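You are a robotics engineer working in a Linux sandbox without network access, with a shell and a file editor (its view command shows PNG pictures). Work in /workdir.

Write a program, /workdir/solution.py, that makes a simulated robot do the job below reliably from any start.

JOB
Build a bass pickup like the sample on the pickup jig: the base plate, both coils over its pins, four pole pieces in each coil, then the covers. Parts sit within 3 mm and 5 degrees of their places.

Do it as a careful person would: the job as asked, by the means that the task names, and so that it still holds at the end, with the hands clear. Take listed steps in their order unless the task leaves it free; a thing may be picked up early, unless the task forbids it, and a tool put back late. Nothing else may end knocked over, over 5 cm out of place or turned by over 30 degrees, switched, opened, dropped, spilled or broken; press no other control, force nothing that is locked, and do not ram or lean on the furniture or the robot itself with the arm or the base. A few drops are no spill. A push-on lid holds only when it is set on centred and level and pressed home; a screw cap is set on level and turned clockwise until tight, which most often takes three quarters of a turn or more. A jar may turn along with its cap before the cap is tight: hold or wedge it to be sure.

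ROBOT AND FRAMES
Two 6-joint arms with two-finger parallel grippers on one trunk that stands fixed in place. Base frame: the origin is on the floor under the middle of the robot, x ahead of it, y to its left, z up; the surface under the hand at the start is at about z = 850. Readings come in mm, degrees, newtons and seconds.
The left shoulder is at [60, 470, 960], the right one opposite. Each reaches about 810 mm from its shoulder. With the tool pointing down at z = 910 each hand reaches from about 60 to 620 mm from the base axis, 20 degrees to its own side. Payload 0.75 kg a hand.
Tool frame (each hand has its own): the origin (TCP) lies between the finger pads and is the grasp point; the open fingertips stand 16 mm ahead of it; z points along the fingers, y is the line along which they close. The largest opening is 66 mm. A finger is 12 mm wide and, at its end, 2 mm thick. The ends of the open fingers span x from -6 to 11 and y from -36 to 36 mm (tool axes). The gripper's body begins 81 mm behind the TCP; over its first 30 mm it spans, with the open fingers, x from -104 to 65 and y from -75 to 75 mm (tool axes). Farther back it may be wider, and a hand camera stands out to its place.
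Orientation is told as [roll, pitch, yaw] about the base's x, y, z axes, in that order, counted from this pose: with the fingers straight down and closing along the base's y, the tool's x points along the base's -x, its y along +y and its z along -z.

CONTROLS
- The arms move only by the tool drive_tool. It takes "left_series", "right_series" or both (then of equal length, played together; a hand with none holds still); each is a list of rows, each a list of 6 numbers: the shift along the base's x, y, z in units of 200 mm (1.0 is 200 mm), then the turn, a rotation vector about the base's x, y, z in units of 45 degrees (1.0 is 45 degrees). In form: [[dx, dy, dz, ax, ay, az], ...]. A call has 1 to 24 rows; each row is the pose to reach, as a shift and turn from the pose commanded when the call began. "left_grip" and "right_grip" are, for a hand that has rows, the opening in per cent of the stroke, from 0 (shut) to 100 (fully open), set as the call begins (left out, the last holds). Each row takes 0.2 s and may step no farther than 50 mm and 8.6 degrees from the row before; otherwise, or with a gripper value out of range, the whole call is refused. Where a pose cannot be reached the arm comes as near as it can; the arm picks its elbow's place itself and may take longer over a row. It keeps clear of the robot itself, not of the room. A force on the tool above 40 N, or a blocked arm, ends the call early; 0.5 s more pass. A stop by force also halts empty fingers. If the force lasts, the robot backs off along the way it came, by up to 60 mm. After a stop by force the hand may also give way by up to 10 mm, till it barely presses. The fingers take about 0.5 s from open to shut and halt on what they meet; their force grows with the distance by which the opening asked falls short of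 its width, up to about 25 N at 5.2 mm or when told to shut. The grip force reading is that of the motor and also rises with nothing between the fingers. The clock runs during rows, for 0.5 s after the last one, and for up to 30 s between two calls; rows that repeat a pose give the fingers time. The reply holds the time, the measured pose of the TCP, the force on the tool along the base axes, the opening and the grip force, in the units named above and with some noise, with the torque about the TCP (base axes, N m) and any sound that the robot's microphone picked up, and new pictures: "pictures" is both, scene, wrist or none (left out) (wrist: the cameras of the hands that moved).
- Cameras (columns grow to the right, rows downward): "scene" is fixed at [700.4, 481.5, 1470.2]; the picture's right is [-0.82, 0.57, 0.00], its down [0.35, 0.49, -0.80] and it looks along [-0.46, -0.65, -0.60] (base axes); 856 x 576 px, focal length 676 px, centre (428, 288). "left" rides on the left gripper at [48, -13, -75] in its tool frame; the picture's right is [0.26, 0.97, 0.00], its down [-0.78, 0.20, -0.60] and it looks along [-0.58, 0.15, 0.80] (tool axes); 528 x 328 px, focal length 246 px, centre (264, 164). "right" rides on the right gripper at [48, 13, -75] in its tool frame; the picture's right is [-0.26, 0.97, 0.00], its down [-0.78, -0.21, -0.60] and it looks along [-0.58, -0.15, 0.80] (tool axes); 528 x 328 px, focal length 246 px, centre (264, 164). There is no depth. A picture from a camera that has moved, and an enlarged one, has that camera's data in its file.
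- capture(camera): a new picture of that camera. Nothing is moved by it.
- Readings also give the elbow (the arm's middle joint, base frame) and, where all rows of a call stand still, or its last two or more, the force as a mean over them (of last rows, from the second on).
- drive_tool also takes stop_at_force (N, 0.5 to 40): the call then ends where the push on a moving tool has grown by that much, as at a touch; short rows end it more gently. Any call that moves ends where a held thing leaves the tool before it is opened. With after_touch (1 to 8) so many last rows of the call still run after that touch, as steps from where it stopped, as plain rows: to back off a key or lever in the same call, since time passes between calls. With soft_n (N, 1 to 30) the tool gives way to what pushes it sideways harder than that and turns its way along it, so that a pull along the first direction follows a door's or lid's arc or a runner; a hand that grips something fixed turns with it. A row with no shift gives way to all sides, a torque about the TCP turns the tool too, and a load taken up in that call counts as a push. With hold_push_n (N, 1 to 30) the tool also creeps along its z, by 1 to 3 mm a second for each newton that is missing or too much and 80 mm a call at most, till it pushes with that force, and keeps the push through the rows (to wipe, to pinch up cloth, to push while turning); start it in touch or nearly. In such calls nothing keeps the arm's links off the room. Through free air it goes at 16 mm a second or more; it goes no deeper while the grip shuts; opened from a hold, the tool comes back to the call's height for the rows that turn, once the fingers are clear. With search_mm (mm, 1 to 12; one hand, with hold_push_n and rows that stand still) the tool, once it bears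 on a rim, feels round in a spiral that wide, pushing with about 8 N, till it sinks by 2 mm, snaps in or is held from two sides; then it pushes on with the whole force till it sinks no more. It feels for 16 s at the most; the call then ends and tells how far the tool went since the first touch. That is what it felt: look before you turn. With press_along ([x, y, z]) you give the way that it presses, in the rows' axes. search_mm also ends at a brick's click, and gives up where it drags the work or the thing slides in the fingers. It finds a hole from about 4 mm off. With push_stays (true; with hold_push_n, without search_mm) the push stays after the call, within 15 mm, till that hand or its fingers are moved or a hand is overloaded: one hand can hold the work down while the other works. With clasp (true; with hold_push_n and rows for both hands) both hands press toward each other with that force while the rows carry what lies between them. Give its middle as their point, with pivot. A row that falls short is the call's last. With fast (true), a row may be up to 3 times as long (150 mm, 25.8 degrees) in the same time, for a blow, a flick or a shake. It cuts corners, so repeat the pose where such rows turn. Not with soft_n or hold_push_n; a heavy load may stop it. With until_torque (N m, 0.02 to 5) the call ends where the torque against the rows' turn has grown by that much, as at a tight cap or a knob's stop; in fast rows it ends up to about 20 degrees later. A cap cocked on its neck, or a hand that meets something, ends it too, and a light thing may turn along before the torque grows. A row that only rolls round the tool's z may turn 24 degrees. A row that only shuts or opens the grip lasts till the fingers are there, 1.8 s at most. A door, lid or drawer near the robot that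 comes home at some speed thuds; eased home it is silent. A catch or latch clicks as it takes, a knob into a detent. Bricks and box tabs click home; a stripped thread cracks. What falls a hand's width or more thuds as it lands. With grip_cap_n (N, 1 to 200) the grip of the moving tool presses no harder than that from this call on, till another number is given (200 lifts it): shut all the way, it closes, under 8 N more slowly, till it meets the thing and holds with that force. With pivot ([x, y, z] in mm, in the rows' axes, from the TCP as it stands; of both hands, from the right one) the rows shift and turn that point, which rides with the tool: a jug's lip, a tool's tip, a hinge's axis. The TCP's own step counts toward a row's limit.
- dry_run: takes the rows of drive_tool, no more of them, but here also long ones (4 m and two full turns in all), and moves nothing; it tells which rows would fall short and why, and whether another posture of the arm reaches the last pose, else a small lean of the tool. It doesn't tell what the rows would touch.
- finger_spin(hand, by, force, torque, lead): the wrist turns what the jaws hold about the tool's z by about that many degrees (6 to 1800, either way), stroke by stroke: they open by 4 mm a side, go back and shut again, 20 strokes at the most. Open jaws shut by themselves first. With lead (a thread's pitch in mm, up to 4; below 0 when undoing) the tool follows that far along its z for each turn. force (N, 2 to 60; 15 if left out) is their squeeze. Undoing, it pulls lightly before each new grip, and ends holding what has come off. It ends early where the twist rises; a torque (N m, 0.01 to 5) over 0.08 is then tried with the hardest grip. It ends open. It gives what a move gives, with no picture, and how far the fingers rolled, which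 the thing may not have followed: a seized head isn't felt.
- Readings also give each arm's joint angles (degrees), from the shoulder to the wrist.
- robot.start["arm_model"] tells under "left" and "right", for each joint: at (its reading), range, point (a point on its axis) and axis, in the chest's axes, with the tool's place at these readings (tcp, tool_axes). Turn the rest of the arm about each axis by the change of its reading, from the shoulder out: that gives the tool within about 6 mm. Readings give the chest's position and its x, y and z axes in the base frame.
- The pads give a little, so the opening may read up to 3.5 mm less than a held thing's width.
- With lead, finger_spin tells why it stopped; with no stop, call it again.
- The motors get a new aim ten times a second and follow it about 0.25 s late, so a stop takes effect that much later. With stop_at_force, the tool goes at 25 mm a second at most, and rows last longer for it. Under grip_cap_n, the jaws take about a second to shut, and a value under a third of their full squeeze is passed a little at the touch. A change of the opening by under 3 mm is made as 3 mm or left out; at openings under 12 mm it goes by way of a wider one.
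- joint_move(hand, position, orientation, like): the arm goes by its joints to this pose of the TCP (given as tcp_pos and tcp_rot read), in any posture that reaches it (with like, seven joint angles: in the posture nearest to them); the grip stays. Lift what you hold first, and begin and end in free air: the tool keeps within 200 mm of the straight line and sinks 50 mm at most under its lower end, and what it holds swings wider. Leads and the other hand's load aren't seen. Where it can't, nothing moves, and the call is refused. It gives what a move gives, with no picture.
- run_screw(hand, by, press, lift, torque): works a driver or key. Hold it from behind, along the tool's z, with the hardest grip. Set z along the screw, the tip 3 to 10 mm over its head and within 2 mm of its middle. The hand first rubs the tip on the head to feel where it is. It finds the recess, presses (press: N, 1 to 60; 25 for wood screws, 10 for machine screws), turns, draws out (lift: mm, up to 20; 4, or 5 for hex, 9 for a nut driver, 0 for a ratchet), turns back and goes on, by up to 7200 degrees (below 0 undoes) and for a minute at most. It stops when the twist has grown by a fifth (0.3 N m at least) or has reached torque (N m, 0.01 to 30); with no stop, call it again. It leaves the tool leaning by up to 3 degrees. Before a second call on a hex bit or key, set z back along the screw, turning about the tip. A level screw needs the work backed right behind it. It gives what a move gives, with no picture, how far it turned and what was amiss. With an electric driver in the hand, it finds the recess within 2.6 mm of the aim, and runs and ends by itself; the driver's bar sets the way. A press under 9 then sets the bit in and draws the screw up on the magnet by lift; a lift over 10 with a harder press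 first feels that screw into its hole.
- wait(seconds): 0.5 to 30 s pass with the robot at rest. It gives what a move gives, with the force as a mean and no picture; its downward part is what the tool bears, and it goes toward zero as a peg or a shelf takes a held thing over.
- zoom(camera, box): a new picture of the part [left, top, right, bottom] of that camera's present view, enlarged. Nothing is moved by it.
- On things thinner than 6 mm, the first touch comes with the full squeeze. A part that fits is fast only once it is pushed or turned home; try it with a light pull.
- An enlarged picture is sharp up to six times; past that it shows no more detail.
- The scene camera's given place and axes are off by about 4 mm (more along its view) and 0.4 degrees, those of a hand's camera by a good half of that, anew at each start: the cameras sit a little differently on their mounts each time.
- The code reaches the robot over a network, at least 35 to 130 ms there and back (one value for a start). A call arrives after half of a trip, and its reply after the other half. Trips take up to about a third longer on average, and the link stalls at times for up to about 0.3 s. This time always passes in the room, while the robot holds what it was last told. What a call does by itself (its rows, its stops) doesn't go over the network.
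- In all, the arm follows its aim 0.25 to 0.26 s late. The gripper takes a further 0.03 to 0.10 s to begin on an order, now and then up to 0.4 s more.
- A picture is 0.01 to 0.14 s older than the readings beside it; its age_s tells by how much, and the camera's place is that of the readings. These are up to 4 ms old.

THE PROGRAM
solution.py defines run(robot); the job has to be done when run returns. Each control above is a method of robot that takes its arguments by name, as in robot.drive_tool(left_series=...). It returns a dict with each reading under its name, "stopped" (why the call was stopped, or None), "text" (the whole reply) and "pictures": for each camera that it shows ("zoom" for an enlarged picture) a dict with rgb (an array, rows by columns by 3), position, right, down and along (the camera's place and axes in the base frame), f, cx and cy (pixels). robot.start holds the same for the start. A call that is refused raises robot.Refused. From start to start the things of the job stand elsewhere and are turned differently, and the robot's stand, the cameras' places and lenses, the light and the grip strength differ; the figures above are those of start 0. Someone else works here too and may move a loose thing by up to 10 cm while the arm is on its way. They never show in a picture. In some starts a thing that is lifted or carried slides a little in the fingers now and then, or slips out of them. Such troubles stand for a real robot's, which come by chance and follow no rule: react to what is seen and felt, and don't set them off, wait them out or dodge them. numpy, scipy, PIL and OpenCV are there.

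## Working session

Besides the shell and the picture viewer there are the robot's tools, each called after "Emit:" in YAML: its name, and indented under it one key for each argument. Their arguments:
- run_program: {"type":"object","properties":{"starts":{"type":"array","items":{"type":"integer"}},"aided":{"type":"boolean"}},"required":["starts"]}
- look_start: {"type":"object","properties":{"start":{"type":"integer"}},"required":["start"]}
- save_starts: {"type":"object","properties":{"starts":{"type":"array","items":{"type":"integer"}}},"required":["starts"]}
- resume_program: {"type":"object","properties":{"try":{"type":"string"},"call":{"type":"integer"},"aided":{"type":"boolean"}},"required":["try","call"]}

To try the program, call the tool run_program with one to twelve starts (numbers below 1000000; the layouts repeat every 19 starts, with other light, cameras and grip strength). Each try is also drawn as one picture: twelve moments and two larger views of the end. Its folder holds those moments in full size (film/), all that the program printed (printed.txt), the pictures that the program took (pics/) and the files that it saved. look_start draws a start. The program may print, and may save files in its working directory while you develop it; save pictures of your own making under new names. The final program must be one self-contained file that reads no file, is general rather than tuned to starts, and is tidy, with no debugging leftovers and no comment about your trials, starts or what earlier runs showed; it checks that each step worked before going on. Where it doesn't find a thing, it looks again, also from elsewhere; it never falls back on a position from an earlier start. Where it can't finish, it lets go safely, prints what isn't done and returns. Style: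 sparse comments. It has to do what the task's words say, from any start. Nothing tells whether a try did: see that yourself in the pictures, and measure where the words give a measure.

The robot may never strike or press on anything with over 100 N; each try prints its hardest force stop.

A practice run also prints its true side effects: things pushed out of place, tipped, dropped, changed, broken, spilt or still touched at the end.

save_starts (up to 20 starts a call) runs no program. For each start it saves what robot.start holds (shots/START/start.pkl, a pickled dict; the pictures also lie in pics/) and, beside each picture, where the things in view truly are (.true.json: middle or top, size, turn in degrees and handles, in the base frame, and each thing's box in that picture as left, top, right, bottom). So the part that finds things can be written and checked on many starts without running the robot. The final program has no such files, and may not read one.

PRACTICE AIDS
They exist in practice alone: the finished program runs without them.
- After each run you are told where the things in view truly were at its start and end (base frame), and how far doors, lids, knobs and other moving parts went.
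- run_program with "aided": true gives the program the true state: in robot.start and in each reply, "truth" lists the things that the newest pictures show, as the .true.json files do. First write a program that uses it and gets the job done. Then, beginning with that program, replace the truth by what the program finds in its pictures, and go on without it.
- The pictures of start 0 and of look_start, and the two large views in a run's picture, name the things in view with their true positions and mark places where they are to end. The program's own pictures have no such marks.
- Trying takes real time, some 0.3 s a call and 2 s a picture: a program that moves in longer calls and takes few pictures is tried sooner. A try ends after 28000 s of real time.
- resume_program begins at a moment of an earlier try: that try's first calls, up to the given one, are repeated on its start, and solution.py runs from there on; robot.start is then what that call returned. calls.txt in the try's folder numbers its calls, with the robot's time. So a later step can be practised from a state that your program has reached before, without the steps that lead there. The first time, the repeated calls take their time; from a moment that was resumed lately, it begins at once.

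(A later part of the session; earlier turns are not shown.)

```bash
cd /workdir; wc -l src/*; cat w/build.sh; cat src/a_geom.py src/b_vis.py
```

```text
  165 src/a_geom.py
  215 src/b_vis.py
  159 src/c_world.py
  124 src/d_find.py
  240 src/e_arm.py
  326 src/f_job.py
   80 src/z_dbg.py
 1309 total
#!/bin/sh
cd /workdir/src
if [ "$1" = final ]; then cat [a-y]_*.py > ../solution.py; else cat [a-z]_*.py > ../solution.py; fi
python3 -c "import ast;ast.parse(open('/workdir/solution.py').read())" && wc -l ../solution.py
"""Builds a bass pickup on its jig: base plate, two coils, eight pole pieces, two covers.

Known shapes are fitted to the edges in the pictures. One Kalman filter holds the poses of the
things together with the errors of the arms and cameras, so each look also calibrates the robot.
Lengths are in mm and angles in radians.
"""
import itertools

import cv2
import numpy as np
from numpy.linalg import inv, norm
from scipy import fft
from scipy.spatial.transform import Rotation

DEG = np.pi / 180
TABLE = 850.0
UP = np.array([0.0, 0.0, 1.0])


class Mishap(Exception):
    """A step did not work out."""


# ---------------------------------------------------------------- poses

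def pose(R=None, p=(0, 0, 0)):
    T = np.eye(4)
    T[:3, 3] = p
    if R is not None:
        T[:3, :3] = R
    return T


def turn(v):
    return Rotation.from_rotvec(v).as_matrix()


def flat(x, y, z, yaw=0.0):
    return pose(turn(UP * yaw), (x, y, z))


def raised(T, dz):
    return pose(p=UP * dz) @ T


def apply(T, X):
    return np.asarray(X, float) @ T[:3, :3].T + T[:3, 3]


def twist(x):
    return pose(turn(x[3:]), x[:3])


def untwist(T):
    return np.r_[T[:3, 3], Rotation.from_matrix(T[:3, :3]).as_rotvec()]


def adjoint(T):
    R = T[:3, :3]
    return np.block([[R, np.cross(T[:3, 3], R.T).T], [np.zeros((3, 3)), R]])


def yaw_of(T):
    return np.arctan2(T[1, 0], T[0, 0])


def unit(v):
    return np.asarray(v, float) / (norm(v) + 1e-12)


def spread(*sigmas):
    """Covariance of a twist from three lengths and three angles in degrees."""
    return np.diag(np.square(np.array(sigmas) * [1, 1, 1, DEG, DEG, DEG]))


# ---------------------------------------------------------------- shapes
# An edge is a row of point, tangent and the normal of a face that has to be in view.
# Each shape has its origin in the middle of its underside and its length along x.

def line(a, b, n, face=UP):
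    a, b = np.array(a, float), np.array(b, float)
    s = (np.arange(n)[:, None] + 0.75) / (n + 0.5)
    return np.hstack([a + s * (b - a), np.tile(np.r_[unit(b - a), face], (n, 1))])


def arc(x, y, z, r, n, middle=0.0, width=2 * np.pi, face=UP):
    a = middle + width * ((np.arange(n) + 0.5) / n - 0.5)
    out = np.stack([np.cos(a), np.sin(a), 0 * a], 1)
    return np.hstack([out * r + [x, y, z], np.cross(UP, out), np.tile(face, (n, 1))])


class Shape:
    def __init__(self, boxes, circles=(), step=2.5):
        """boxes: x, y, length, width, bottom, top; circles: x, y, z, radius, points."""
        edges = [arc(*c) for c in circles]
        for x, y, length, width, bottom, top in boxes:
            corners = np.array([(-1, -1), (1, -1), (1, 1), (-1, 1)]) * [length / 2, width / 2] + [x, y]
            for a, b in zip(corners, np.roll(corners, -1, 0)):
                n = int(norm(b - a) / step)
                edges += [line([*a, top], [*b, top], n),
                          line([*a, bottom], [*b, bottom], n // 2, np.cross(unit([*(b - a), 0]), UP))]
        self.rows = np.vstack(edges)
        self.low = np.array([(x - l / 2, y - w / 2, z) for x, y, l, w, z, _ in boxes])
        self.high = np.array([(x + l / 2, y + w / 2, z) for x, y, l, w, _, z in boxes])
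        self.size = self.high.max(0) * [2, 2, 1]
        self.corners = np.array(list(itertools.product((-0.5, 0.5), (-0.5, 0.5), (0, 1)))) * self.size
        sideways = np.c_[np.cross(self.rows[:, 3:6], UP)[:, :2] * 0.6, np.full(len(self.rows), -0.1)]
        inner = [self.distance(self.rows[:, :3] + sideways * [s, s, 1]) < 0 for s in (1, -1)]
        on_circle = np.arange(len(self.rows)) < sum(c[4] for c in circles)
        self.rows = self.rows[on_circle | ~(inner[0] & inner[1]) | (self.rows[:, 8] < 0.5)]

    def distance(self, X):
        outside = np.maximum(self.low - X[:, None], X[:, None] - self.high)
        return (norm(np.maximum(outside, 0), axis=2) + np.minimum(outside.max(2), 0)).min(1)

    def edges(self, eye):
        return self.rows

    def hides(self, eye, X):
        rays = (X - eye)[:, None] + 1e-9
        a, b = (self.low + 0.3 - eye) / rays, (self.high - 0.3 - eye) / rays
        enter, leave = np.minimum(a, b).max(2), np.maximum(a, b).min(2)
        return ((enter < leave) & (enter < 1) & (leave > 0)).any(1)


class Rod(Shape):
    """A chamfered cylinder, whose outline depends on where it is seen from."""

    def __init__(self, radius, length, chamfer):
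        super().__init__([(0, 0, 2 * radius, 2 * radius, 0, length)])
        self.radius, self.length, self.chamfer = radius, length, chamfer

    def edges(self, eye):
        r, c = self.radius, self.chamfer
        near, far, out = (self.length, 0, 1) if eye[2] > self.length / 2 else (0, self.length, -1)
        face, toward = unit(eye), np.arctan2(eye[1], eye[0])
        side = r * np.array([-np.sin(toward), np.cos(toward)])
        steep = abs(eye[2] - near) / norm(eye - UP * near)
        rows = [line([*s, near - out * c], [*s, far + out * c], 12, face) for s in (side, -side)]
        rows.append(arc(0, 0, far + out * c, r, 8, toward, 2.6, face))
        if steep > 0.3:
            rows.append(arc(0, 0, near, r - c, 20, face=face))
        rows.append(arc(0, 0, near - out * c, r, 12, toward, 2 * np.pi if steep > 0.8 else 3.4, face))
        return np.vstack(rows)


SIDES = (1, -1)
BORES = (-18, -6, 6, 18)
SOCKETS = [(x, y) for x in (-60, -20, 20, 60) for y in (-20, 20)]
SOCKET_FLOOR = 8.0
SHAPES = {
    'jig': Shape([(0, 0, 190, 85, 0, 12)] + [(40.2 * s, -17 * s, 80, 22, 12, 20) for s in SIDES],
                 [c for s in SIDES for c in ((73 * s, 26 * s, 12, 4, 10), (73 * s, -17 * s, 27.2, 2, 8))], 4.5),
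    'plate': Shape([(37.2 * s, -17 * s, 86, 34, 0, 3) for s in SIDES] + [(0, 0, 32, 20, 0, 3)],
                   [(73 * s, -17 * s, 3, 2.65, 12) for s in SIDES], 3.5),
    'rest': Shape([(0, 0, 150, 60, 0, 13)], step=4),
    'holder': Shape([(0, 0, 160, 70, 0, 14)], [(x, y, 14, 4.75, 10) for x, y in SOCKETS], 4.5),
    'coil': Shape([(0, 0, 62, 24, 0, 14)],
                  [(x, 0, 14, 4.35, 16) for x in BORES] + [(27 * s, 0, 14, 1.85, 8) for s in SIDES]),
    'cover': Shape([(0, 0, 68, 30, 0, 16.3)], [(x, 0, 16.3, 4.8, 16) for x in BORES]),
    'pole': Rod(4.0, 19.0, 0.9),
    'sample': Shape([(0, 0, 170, 75, 0, 8), (0, 39.5, 100, 3, 0, 55)] + [(37.2 * s, -17 * s, 86, 34, 8, 11) for s in SIDES]
                    + [(30 * s, -17 * s, 68, 30, 11, 27.3) for s in SIDES],
                    [(30 * s + x, -17 * s, 27.3, 4.8, 14) for s in SIDES for x in BORES], 3.5),
}


# ---------------------------------------------------------------- pictures

class Picture:
    def __init__(self, rgb, f, centre, source, mask=None):
        self.rgb, self.f, self.centre, self.source = rgb, float(f), np.array(centre, float), source
        self.size = np.array(rgb.shape[1::-1])
        self.mask = np.zeros(rgb.shape[:2], bool) if mask is None else mask
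        self.cache = {}

    @classmethod
    def of(cls, shot, source):
        return cls(np.asarray(shot['rgb'], np.uint8), shot['f'], (shot['cx'] - 0.5, shot['cy'] - 0.5), source)

    def pixels(self, X):
        return X[..., :2] * (self.f / np.maximum(X[..., 2:], 1.0)) + self.centre.astype(X.dtype)

    def shows(self, uv, margin=3):
        ok = ((uv > margin) & (uv < self.size - 1 - margin)).all(-1)
        ok[ok] = ~self.mask[uv[ok][:, 1].astype(int), uv[ok][:, 0].astype(int)]
        return ok

    def around(self, uv, margin):
        a = np.clip(uv.min(0) - margin, 0, self.size - 16).astype(int)
        b = np.clip(uv.max(0) + margin, a + 16, self.size).astype(int)
        window = np.s_[a[1]:b[1], a[0]:b[0]]
        return Picture(self.rgb[window], self.f, self.centre - a, self.source, self.mask[window])

    def soft(self, sigma):
        if sigma not in self.cache:
            self.cache[sigma] = cv2.GaussianBlur(self.rgb.astype(np.float32), (0, 0), sigma)
        return self.cache[sigma]

    def grain(self, sigma):
        """Edge directions as cosine and sine of the doubled angle, scaled by local prominence."""
        sigma = 1.25 ** round(np.log(max(sigma, 0.8)) / np.log(1.25))
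        if ('grain', sigma) not in self.cache:
            gx, gy = (cv2.Sobel(self.soft(sigma), cv2.CV_32F, *d) * (sigma / 8) for d in ((1, 0), (0, 1)))
            energy = (gx * gx + gy * gy).sum(2) * ~self.mask
            weight = ~self.mask / (energy + cv2.GaussianBlur(energy, (0, 0), 3 * sigma) + 3)
            both = [(gy * gy - gx * gx).sum(2) * weight, -2 * (gx * gy).sum(2) * weight]
            self.cache['grain', sigma] = np.dstack(both).astype(np.float32)
        return self.cache['grain', sigma]

    def project(self, M, edges):
        """Camera points, pixels and pixel tangents of edges at the pose M in the camera's frame."""
        X = apply(M, edges[:, :3])
        uv = self.pixels(X)
        along = self.pixels(X + 0.1 * edges[:, 3:6] @ M[:3, :3].T) - uv
        return X, uv, along / (norm(along, axis=1, keepdims=True) + 1e-9)

    def agreement(self, uv, along, sigma):
        """For each row of pixel sets, how well edges with the given tangents show there."""
        doubled = np.stack([along[:, 0] ** 2 - along[:, 1] ** 2, 2 * along[:, 0] * along[:, 1]], 1)
        return sample(self.grain(sigma), uv).reshape(len(uv), -1) @ doubled.ravel() / len(along)

    def nearest_edges(self, uv, along, radius):
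        """Offsets along the normals to the most likely edge; NaN where there is none."""
        normal = along[:, ::-1] * [1, -1]
        steps = np.arange(-radius - 1, radius + 2)
        grid = uv[:, None] + steps[:, None] * normal[:, None]
        image = self.soft(0.8 if radius < 7 else 1.4)
        profile = sum(sample(image, grid + k * along[:, None]) for k in (-1.5, 0, 1.5))
        slope = norm(profile[:, 2:] - profile[:, :-2], axis=2) / 6
        slope *= sample((~self.mask).astype(np.float32), grid)[:, 1:-1] > 0.99
        a, b, c = slope[:, :-2], slope[:, 1:-1], slope[:, 2:]
        peaks = b * ((b >= a) & (b > c) & (b > 2) & (a * c > 0))
        best = np.argmax(np.sqrt(peaks) * np.exp(-(steps[2:-2] / radius) ** 2), 1)
        at = np.arange(len(uv)), best
        offset = steps[2:-2][best] + 0.5 * (a[at] - c[at]) / np.minimum(a[at] - 2 * b[at] + c[at], -1e-6)
        return np.where(peaks[at] > 0, offset, np.nan), normal


def sample(image, uv):
    return cv2.remap(image, uv.astype(np.float32), None, cv2.INTER_LINEAR)


def pixel_jacobian(picture, M, edges, X, normal):
    a = picture.f / X[:, 2:] * np.c_[normal, -(normal * X[:, :2]).sum(1) / X[:, 2]] @ M[:3, :3]
    return np.c_[a, np.cross(edges[:, :3], a)]


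class Fit:
    """A pose in a camera's frame, with the quadratic form of what the edges say about it."""

    def __init__(self, M, quality=0.0, seen=0, H=None, b=None):
        self.M, self.quality, self.seen, self.H, self.b = M, quality, seen, H, b


def refine(picture, M, prior, S, outline, radius):
    """Pulls the edges onto the picture, from M, under the prior pose with covariance S."""
    stiffness = inv(S)
    for reach in np.geomspace(max(radius, 3), 3, 4).round().astype(int):
        edges = outline(M)
        _, uv, along = picture.project(M, edges)
        keep = picture.shows(uv)
        if keep.sum() < 12:
            return Fit(M)
        edges, uv, along = edges[keep], uv[keep], along[keep]
        offset, normal = picture.nearest_edges(uv, along, reach)
        found = np.isfinite(offset)
        target = uv + np.nan_to_num(offset)[:, None] * normal
        for scale in (0.5, 0.3, 0.22, 0.22):
            X = apply(M, edges[:, :3])
            miss = ((target - picture.pixels(X)) * normal).sum(1)
            J = pixel_jacobian(picture, M, edges, X, normal)
            weight = found / (1 + (miss / (scale * reach)) ** 2) ** 2 * (4 / reach) ** 2
            H, b = J.T @ (J * weight[:, None]), J.T @ (weight * miss)
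            step = np.linalg.solve(H + stiffness, b - stiffness @ untwist(inv(prior) @ M))
            M = M @ twist(step)
    _, uv, along = picture.project(M, edges)
    quality = picture.agreement(uv[None], along, 0.12 * picture.f / norm(M[:3, 3]))[0]
    return Fit(M, quality, len(edges), H, b - H @ step)


def locate(picture, prior, S, outline, step):
    """Tries many poses drawn from the prior on blurred edges and refines the best few."""
    edges = outline(prior)
    if len(edges) < 12:
        return Fit(prior)
    X, uv, along = picture.project(prior, edges)
    step *= picture.f / norm(X.mean(0))
    root = np.linalg.cholesky(S)
    J = pixel_jacobian(picture, prior, edges, X, along[:, ::-1] * [1, -1]) @ root
    widths = np.linalg.svd(J, compute_uv=False) / np.sqrt(len(edges))
    picture = picture.around(uv, 20 + 6 * norm(widths))
    if widths[0] < 0.5 * step:
        return refine(picture, prior, prior, S, outline, 3 + 4 * widths[0])
    count = int(min(30000, 60 * np.prod(np.maximum(1, 2 * widths / step))))
    draws = np.random.default_rng(0).normal(0, 1.25, (count, 6))
    draws[0] = 0
    few = np.linspace(0, len(edges) - 1, min(len(edges), 110)).astype(int)
    X, moves = X[few].astype(np.float32), (draws @ root.T).astype(np.float32)
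    levers = np.stack([np.broadcast_to(e, (len(few), 3)) for e in np.eye(3)]
                      + [np.cross(e, edges[few, :3]) for e in np.eye(3)]) @ prior[:3, :3].T
    levers = levers.reshape(6, -1).astype(np.float32)
    scores = np.concatenate([
        picture.agreement(picture.pixels(X + (part @ levers).reshape(len(part), -1, 3)), along[few], 0.8 * step)
        for part in np.array_split(moves, 1 + count // 4000)]) - 0.002 * (draws ** 2).sum(1)
    fits = []
    for _ in range(1 + min(6, count // 300)):
        best = np.argmax(scores)
        fit = refine(picture, prior @ twist(moves[best].astype(float)), prior, S, outline, 2.5 * step)
        miss = np.linalg.solve(root, untwist(inv(prior) @ fit.M))
        fits.append((fit.quality * min(1, fit.seen / (0.6 * max(picture.shows(picture.project(prior, edges)[1]).sum(), 1)))
                     - 0.002 * miss @ miss, len(fits), fit))
        scores[norm((draws - draws[best]) @ np.linalg.qr(J)[1].T, axis=1) < 0.8 * step * np.sqrt(len(edges))] = -9
    return max(fits)[2]


def peaks(scores, count, gap):
    """Row and column of the highest separate peaks."""
    scores, found = scores.copy(), []
    for _ in range(count):
        row, column = np.unravel_index(np.argmax(scores), scores.shape)
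        found.append((row, column))
        cv2.circle(scores, (int(column), int(row)), gap, -9, -1)
    return found


def ground_grid(area, z, step):
    x, y = np.meshgrid(np.arange(area[0], area[1], step), np.arange(area[2], area[3], step))
    return np.dstack([x, y, np.full(x.shape, z)])


def scan_tops(picture, camera, shape, base, area, count):
    """Likely poses of a flat-topped shape, from its top edges in a view from above."""
    rows = shape.rows[shape.rows[:, 8] > 0.5]
    heights, tally = np.unique(rows[:, 2], return_counts=True)
    rows = rows[rows[:, 2] == heights[np.argmax(tally)]]
    step = 1.4 if shape.size[0] < 100 else 2.5
    grid = ground_grid(area, base + rows[0, 2], step)
    X = apply(inv(camera), grid)
    uv = picture.pixels(X)
    blur = round(max(0.8, 0.4 * step * picture.f / np.median(norm(X, axis=2))), 1)
    above = Picture(sample(picture.soft(blur), uv), 1, (0, 0), None, ~picture.shows(uv, 8))
    half = int(norm(shape.size[:2]) / 2 / step) + 2
    padded = [fft.next_fast_len(n + half) for n in grid.shape[:2]]
    spectrum = fft.fft2(above.grain(0.8).view(np.complex64)[..., 0], padded)
    best, best_yaw = np.full(grid.shape[:2], -9, np.float32), np.zeros(grid.shape[:2])
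    for yaw in np.arange(0, np.pi, 1.6 / half):
        u, v = (rows[:, :3] @ turn(UP * yaw).T / step)[:, :2].round().astype(int).T
        kernel = np.zeros(padded, np.complex64)
        np.add.at(kernel, (-v, -u), np.exp(-2j * (np.arctan2(rows[:, 4], rows[:, 3]) + yaw)) / len(rows))
        score = fft.ifft2(spectrum * fft.fft2(kernel)).real[:grid.shape[0], :grid.shape[1]]
        best_yaw[score > best] = yaw
        best = np.maximum(best, score)
    return [flat(*grid[at][:2], base, best_yaw[at]) for at in peaks(best, count, int(20 / step))]


def scan_rods(picture, camera, stances, area, count):
    """Likely poses of a pole piece in any of the stances, which are poses above the base's origin."""
    view, shape = inv(camera), SHAPES['pole']
    grid = ground_grid(area, 0.0, 1.0)
    best, best_stance = np.full(grid.shape[:2], -9, np.float32), np.zeros(grid.shape[:2], int)
    for row, column in itertools.product(range(0, grid.shape[0], 60), range(0, grid.shape[1], 60)):
        window = np.s_[row:row + 60, column:column + 60]
        shifts = grid[window].reshape(-1, 3)
        middle = shifts.mean(0)
        moves = ((shifts - middle) @ camera[:3, :3]).astype(np.float32)[:, None]
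        for k, stance in enumerate(stances):
            M = view @ pose(p=middle) @ stance
            edges = shape.edges(inv(M)[:3, 3])
            flank = np.abs(edges[:, 5]) > 0.9
            X, uv, along = picture.project(M, edges)
            if X[0, 2] < 40 or (uv < -200).any() or (uv > picture.size + 200).any():
                break
            flanks, ends = (np.maximum(0, picture.agreement(picture.pixels(X[part].astype(np.float32) + moves),
                                                            along[part], 0.5 * picture.f / X[0, 2]))
                            for part in (np.flatnonzero(flank)[1::3], np.flatnonzero(~flank)[::2]))
            score = (np.sqrt(flanks) * ends).reshape(best[window].shape)
            best_stance[window][score > best[window]] = k
            best[window] = np.maximum(best[window], score)
    return [pose(p=grid[at]) @ stances[best_stance[at]] for at in peaks(best, count, 7)]
```

```bash
cd /workdir; cat src/c_world.py src/d_find.py
```

```text
# ---------------------------------------------------------------- what is known

LOOK_NOISE = spread(0.08, 0.08, 0.1, 0.08, 0.08, 0.06)


class Thing:
    def __init__(self, kind, T):
        self.kind, self.shape, self.T = kind, SHAPES[kind], T
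        self.slot = None
        self.placed = False

    @property
    def middle(self):
        return apply(self.T, UP * self.shape.size[2] / 2)

    def nudge(self, step):
        self.T = self.T @ twist(step)

    def distance(self, X):
        return self.shape.distance(apply(inv(self.T), X))


class World:
    """The filter. Its members are things and cameras, each with a slot of error states."""

    def __init__(self):
        self.P = np.zeros((0, 0))
        self.members = []

    @property
    def things(self):
        return [m for m in self.members if isinstance(m, Thing)]

    def of_kind(self, kind):
        return [t for t in self.things if t.kind == kind]

    def add(self, member, cov):
        member.slot = np.arange(len(self.P), len(self.P) + len(cov))
        self.P = np.pad(self.P, (0, len(cov)))
        self.members.append(member)
        self.loosen(member, cov)
        return member

    def remove(self, member):
        if member in self.members:
            self.members.remove(member)
            keep = np.delete(np.arange(len(self.P)), member.slot)
            self.P = self.P[np.ix_(keep, keep)]
            for other in self.members:
                other.slot = np.searchsorted(keep, other.slot)

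    def loosen(self, member, cov):
        self.P[np.ix_(member.slot, member.slot)] += cov

    def outline(self, thing, camera, M):
        """The edges of a thing that the camera can see when the thing has the pose M in its frame."""
        eye = inv(M)[:3, 3]
        edges = thing.shape.edges(eye)
        rays = eye - edges[:, :3]
        edges = edges[(rays * edges[:, 6:9]).sum(1) > 0.15 * norm(rays, axis=1)]
        T = thing.T if camera is None else camera @ M
        for other in self.things if camera is not None else []:
            if other is not thing and norm(other.T[:3, 3] - T[:3, 3]) < 200:
                into = inv(other.T) @ thing.T
                edges = edges[~other.shape.hides(apply(inv(other.T), camera[:3, 3]), apply(into, edges[:, :3]))]
        return edges if thing.kind == 'pole' else edges[~thing.shape.hides(eye, edges[:, :3])]

    def predict(self, source, thing):
        camera, moves = source.camera()
        J = np.zeros((6, len(self.P)))
        J[:, source.slot] = -adjoint(inv(thing.T)) @ moves
        J[:, thing.slot] = np.eye(6)
        return camera, inv(camera) @ thing.T, J

    def match(self, picture, thing, slack=0.0):
        """Looks for a thing where it is expected, with the given further uncertainty."""
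        camera, M, J = self.predict(picture.source, thing)
        S = J @ self.P @ J.T + LOOK_NOISE + slack
        fit = locate(picture, M, S, lambda at: self.outline(thing, camera, at), 0.5 if thing.kind == 'pole' else 1.0)
        miss = untwist(inv(M) @ fit.M)
        fit.surprise = miss @ np.linalg.solve(S - slack, miss)
        return fit

    def update(self, source, thing, fit):
        total = np.zeros(len(self.P))
        for _ in range(3):
            _, M, J = self.predict(source, thing)
            PJ = self.P @ J.T
            damp = inv(np.eye(6) + fit.H @ (J @ PJ + LOOK_NOISE))
            step = PJ @ damp @ (fit.b - fit.H @ (untwist(inv(fit.M) @ M) - J @ total)) - total
            total += step
            for member in self.members:
                member.nudge(step[member.slot])
        self.P -= PJ @ damp @ fit.H @ PJ.T
        self.P = (self.P + self.P.T) / 2

    def see(self, picture, thing, slack=0.0):
        """Matches a thing and learns from it. With slack, the thing may have moved by that much."""
        fit = self.match(picture, thing)
        if np.any(slack) and not (convincing(thing, fit, 1.25) and fit.surprise < 30):
            wider = self.match(picture, thing, slack)
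            if wider.quality > fit.quality + 0.02 or fit.surprise >= 30:
                if convincing(thing, wider):
                    self.loosen(thing, slack)
                fit, fit.surprise = wider, 0.0
        if not convincing(thing, fit) or fit.surprise > 60:
            return False
        self.update(picture.source, thing, fit)
        return True

    def clearance(self, X, ignore=()):
        gaps = [t.distance(X).min() for t in self.things
                if t not in ignore and norm(t.T[:2, 3] - X[0, :2]) < 260]
        return min(gaps, default=99.0)


def convincing(thing, fit, margin=1.0):
    return fit.seen >= (20 if thing.kind == 'pole' else 35) and fit.quality > 0.3 * margin


def camera_of(shot):
    u, _, vt = np.linalg.svd(np.stack([shot['right'], shot['down'], shot['along']], 1))
    return pose(u @ vt, shot['position'])


class Scene:
    """The fixed camera."""

    def __init__(self, robot, world):
        self.robot, self.T = robot, camera_of(robot.start['pictures']['scene'])
        world.add(self, spread(4, 4, 9, 0.4, 0.4, 0.4))

    def camera(self):
        return self.T, adjoint(self.T)

    def nudge(self, step):
        self.T = self.T @ twist(step)

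    def panorama(self, area, scale=3):
        """The whole view, made sharp by enlarged pictures where it shows the area."""
        whole = Picture.of(self.robot.capture(camera='scene')['pictures']['scene'], self)
        rgb = cv2.resize(whole.rgb, None, fx=scale, fy=scale, interpolation=cv2.INTER_CUBIC).astype(np.float32)
        centre = (whole.centre + 0.5) * scale - 0.5
        wanted = whole.pixels(apply(inv(self.T), ground_grid(area, TABLE + 10, 15)).reshape(-1, 3))
        tile = whole.size // scale
        for cell in itertools.product(range(scale), repeat=2):
            corner = tile * cell
            if ((wanted > corner) & (wanted < corner + tile)).all(1).any():
                box = [int(v) for v in (*corner, *(corner + tile))]
                part = Picture.of(self.robot.zoom(camera='scene', box=box)['pictures']['zoom'], self)
                ratio = scale * whole.f / part.f
                shift = centre - ratio * part.centre - corner * scale
                window = np.s_[box[1] * scale:box[3] * scale, box[0] * scale:box[2] * scale]
                sharp = cv2.warpAffine(part.rgb.astype(np.float32), np.c_[np.eye(2) * ratio, shift],
                                       rgb[window].shape[1::-1], borderMode=cv2.BORDER_REPLICATE)
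                rgb[window] = sharp + cv2.GaussianBlur(rgb[window] - sharp, (0, 0), 10)
        return Picture(np.clip(rgb, 0, 255).astype(np.uint8), whole.f * scale, centre, self)


# ---------------------------------------------------------------- finding things

COUNTS = {'jig': 1, 'sample': 1, 'holder': 1, 'plate': 1, 'rest': 1, 'cover': 2, 'coil': 2, 'pole': 8}
BENCH = (180, 700, -660, 440)
RESTING = spread(0.001, 0.001, 0.15, 0.08, 0.08, 0.001)
ANYWHERE = spread(30, 30, 0, 0, 0, 20)
LYING = [flat(0, 0, TABLE + 4, yaw) @ pose(turn([0, np.pi / 2, 0])) @ pose(p=-9.5 * UP)
         for yaw in np.arange(0, np.pi, np.pi / 12)]


def unexplained(world, picture):
    """The picture with the edges of the known things masked."""
    camera, mask = picture.source.camera()[0], picture.mask.astype(np.uint8)
    for thing in world.things:
        M = inv(camera) @ thing.T
        edges = world.outline(thing, camera, M)
        if len(edges) and M[2, 3] > 30:
            scale = picture.f / M[2, 3]
            X, uv, along = picture.project(M, edges)
            if thing.kind in ('jig', 'holder', 'rest', 'plate'):
                for a, b in zip(uv - 2.4 * scale * along, uv + 2.4 * scale * along):
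                    cv2.line(mask, tuple(np.int32(a).tolist()), tuple(np.int32(b).tolist()), 1, int(1.5 * scale) + 1)
            else:
                corners = picture.pixels(apply(M, thing.shape.corners))
                cv2.fillConvexPoly(mask, cv2.convexHull(np.int32(corners)), 1)
    return Picture(picture.rgb, picture.f, picture.centre, picture.source, mask > 0)


def supported(world, T, kind, eye):
    """The pose moved along the line of sight until the thing rests on whatever is under it."""
    top = apply(T, UP * SHAPES[kind].size[2] * 0.7)
    low = apply(T, SHAPES[kind].corners)[:, 2].min()
    for dz in np.arange(45.0, 0.0, -1.0) + TABLE - low:
        shift = (eye - top) * dz / (eye[2] - top[2])
        foot = np.r_[(apply(T, UP * SHAPES[kind].size[2] / 2) + shift)[:2], low + dz - 0.5][None]
        if any(t.distance(foot)[0] < 0 for t in world.things if t.kind in ('jig', 'holder', 'rest', 'plate')):
            return pose(p=shift) @ T
    return pose(p=(eye - top) * (TABLE - low) / (eye[2] - top[2])) @ T


def pole_likeness(world, picture, thing, fit):
    """High only where the end, both flanks and the foot all show, and the end is the lighter part."""
    edges = world.outline(thing, picture.source.camera()[0], fit.M)
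    _, uv, along = picture.project(fit.M, edges)
    eye = inv(fit.M)[:3, 3]
    near = np.abs(edges[:, 2] - (19 if eye[2] > 9.5 else 0)) < 1
    flank = np.abs(edges[:, 5]) > 0.9
    left = edges[:, :2] @ [-eye[1], eye[0]] > 0
    parts = [near & ~flank & left, near & ~flank & ~left, flank & left, flank & ~left, ~near & ~flank]
    close = picture.around(uv, 25)
    shift = close.centre - picture.centre
    scores = [close.agreement(uv[None, p] + shift, along[p], 0.2 * picture.f / fit.M[2, 3])[0]
              for p in parts if p.sum() >= 4]
    if len(scores) < 4:
        return 0.0
    likeness = np.mean(np.sqrt(np.maximum(scores, 0))) ** 2
    if abs(thing.T[2, 2]) > 0.7:
        body = np.r_[unit(eye[:2]) * 4, 0]
        points = apply(fit.M, [UP * 19, body + UP * 14, body + UP * 10])
        end, *flanks = sample(close.soft(1.0), close.pixels(points)[None])[0].min(1)
        likeness += 0.3 * np.clip((end - np.mean(flanks)) / (end + 10) - 0.15, -0.6, 0.15)
    return likeness


def candidates(world, fresh, kind, area, lying):
    camera = fresh.source.camera()[0]
    if kind == 'rest':
        return [raised(t.T, TABLE - t.T[2, 3]) for t in world.of_kind('plate') if t.T[2, 3] > TABLE + 8]
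    if kind == 'sample':
        return [T @ flat(0, 0, 0, yaw) for T in scan_tops(fresh, camera, SHAPES[kind], TABLE, area, 6) for yaw in (0, np.pi)]
    if kind == 'plate':
        found = scan_tops(fresh, camera, SHAPES[kind], TABLE + 13, area, 2)
        return found + [supported(world, T, kind, camera[:3, 3]) for T in found]
    if kind != 'pole':
        found = scan_tops(fresh, camera, SHAPES[kind], TABLE, area, 3 * COUNTS[kind])
        return [supported(world, T, kind, camera[:3, 3]) for T in found] if kind in ('coil', 'cover') else found
    found = [supported(world, T, kind, camera[:3, 3])
             for T in scan_rods(fresh, camera, LYING if lying else [flat(0, 0, TABLE)], area, 30)]
    for holder, (x, y) in itertools.product(world.of_kind('holder'), SOCKETS):
        socket = holder.T @ flat(x, y, SOCKET_FLOOR)
        if lying:
            found += [socket @ flat(0, 0, 1.7, yaw) @ pose(turn([0, 27 * DEG, 0]), (-1.2, 0, 0))
                      for yaw in np.arange(0, 2 * np.pi, np.pi / 6)]
        else:
            found.append(socket)
    return found


def detect(world, picture, kind, area=BENCH, lying=False, least=0.4, avoid=()):
    """Adds the things of a kind that are still missing, as far as the picture shows them."""
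    if len(world.of_kind(kind)) >= COUNTS[kind]:
        return
    guess = spread(1.5, 1.5, 0, 0, 0, 2) if kind != 'pole' else spread(0.8, 0.8, 0, 0, 0, 0)
    if kind == 'rest':
        guess = spread(4, 4, 0, 0, 0, 2)
    if lying:
        guess = spread(1, 1, 1, 5, 5, 0)
    fresh, camera = unexplained(world, picture), picture.source.camera()[0]
    ranked = []
    for T in candidates(world, fresh, kind, area, lying):
        thing, M = Thing(kind, T), inv(camera) @ T
        depth = np.r_[inv(M)[:3, 3], 0, 0, 0] * 0.008
        fit = locate(fresh if kind == 'pole' else picture, M, guess + np.outer(depth, depth) + spread(0.1, 0.1, 0.1, 0.4, 0.4, 0.1),
                     lambda at: world.outline(thing, camera, at), 0.5 if kind == 'pole' else 1.0)
        if fit.H is not None and not any(norm(thing.middle - spot) < 8 for spot in avoid):
            merit = fit.quality
            if kind == 'pole':
                merit = pole_likeness(world, fresh, thing, fit) + 0.08 * (not lying and in_holder(world, thing))
            ranked.append((-merit, len(ranked), thing, fit))
    for merit, _, thing, fit in sorted(ranked):
        core = thing.middle + (apply(thing.T, thing.shape.corners) - thing.middle) * 0.5
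        crowded = world.clearance(np.vstack([thing.middle, core]), world.of_kind('holder') if kind == 'pole' else ()) < 0.5
        ray = unit(thing.middle - camera[:3, 3])
        double = any(norm(np.cross(ray, other.middle - thing.middle)) < 10 for other in world.of_kind(kind))
        if -merit > least and not crowded and not double and len(world.of_kind(kind)) < COUNTS[kind]:
            world.add(thing, RESTING + guess + (guess if lying else ANYWHERE if kind != 'pole' else 900 * guess))
            world.update(picture.source, thing, fit)
            thing.merit = -merit


def in_holder(world, thing):
    return any(holder.distance(thing.T[None, :3, 3])[0] < -2 for holder in world.of_kind('holder'))
```

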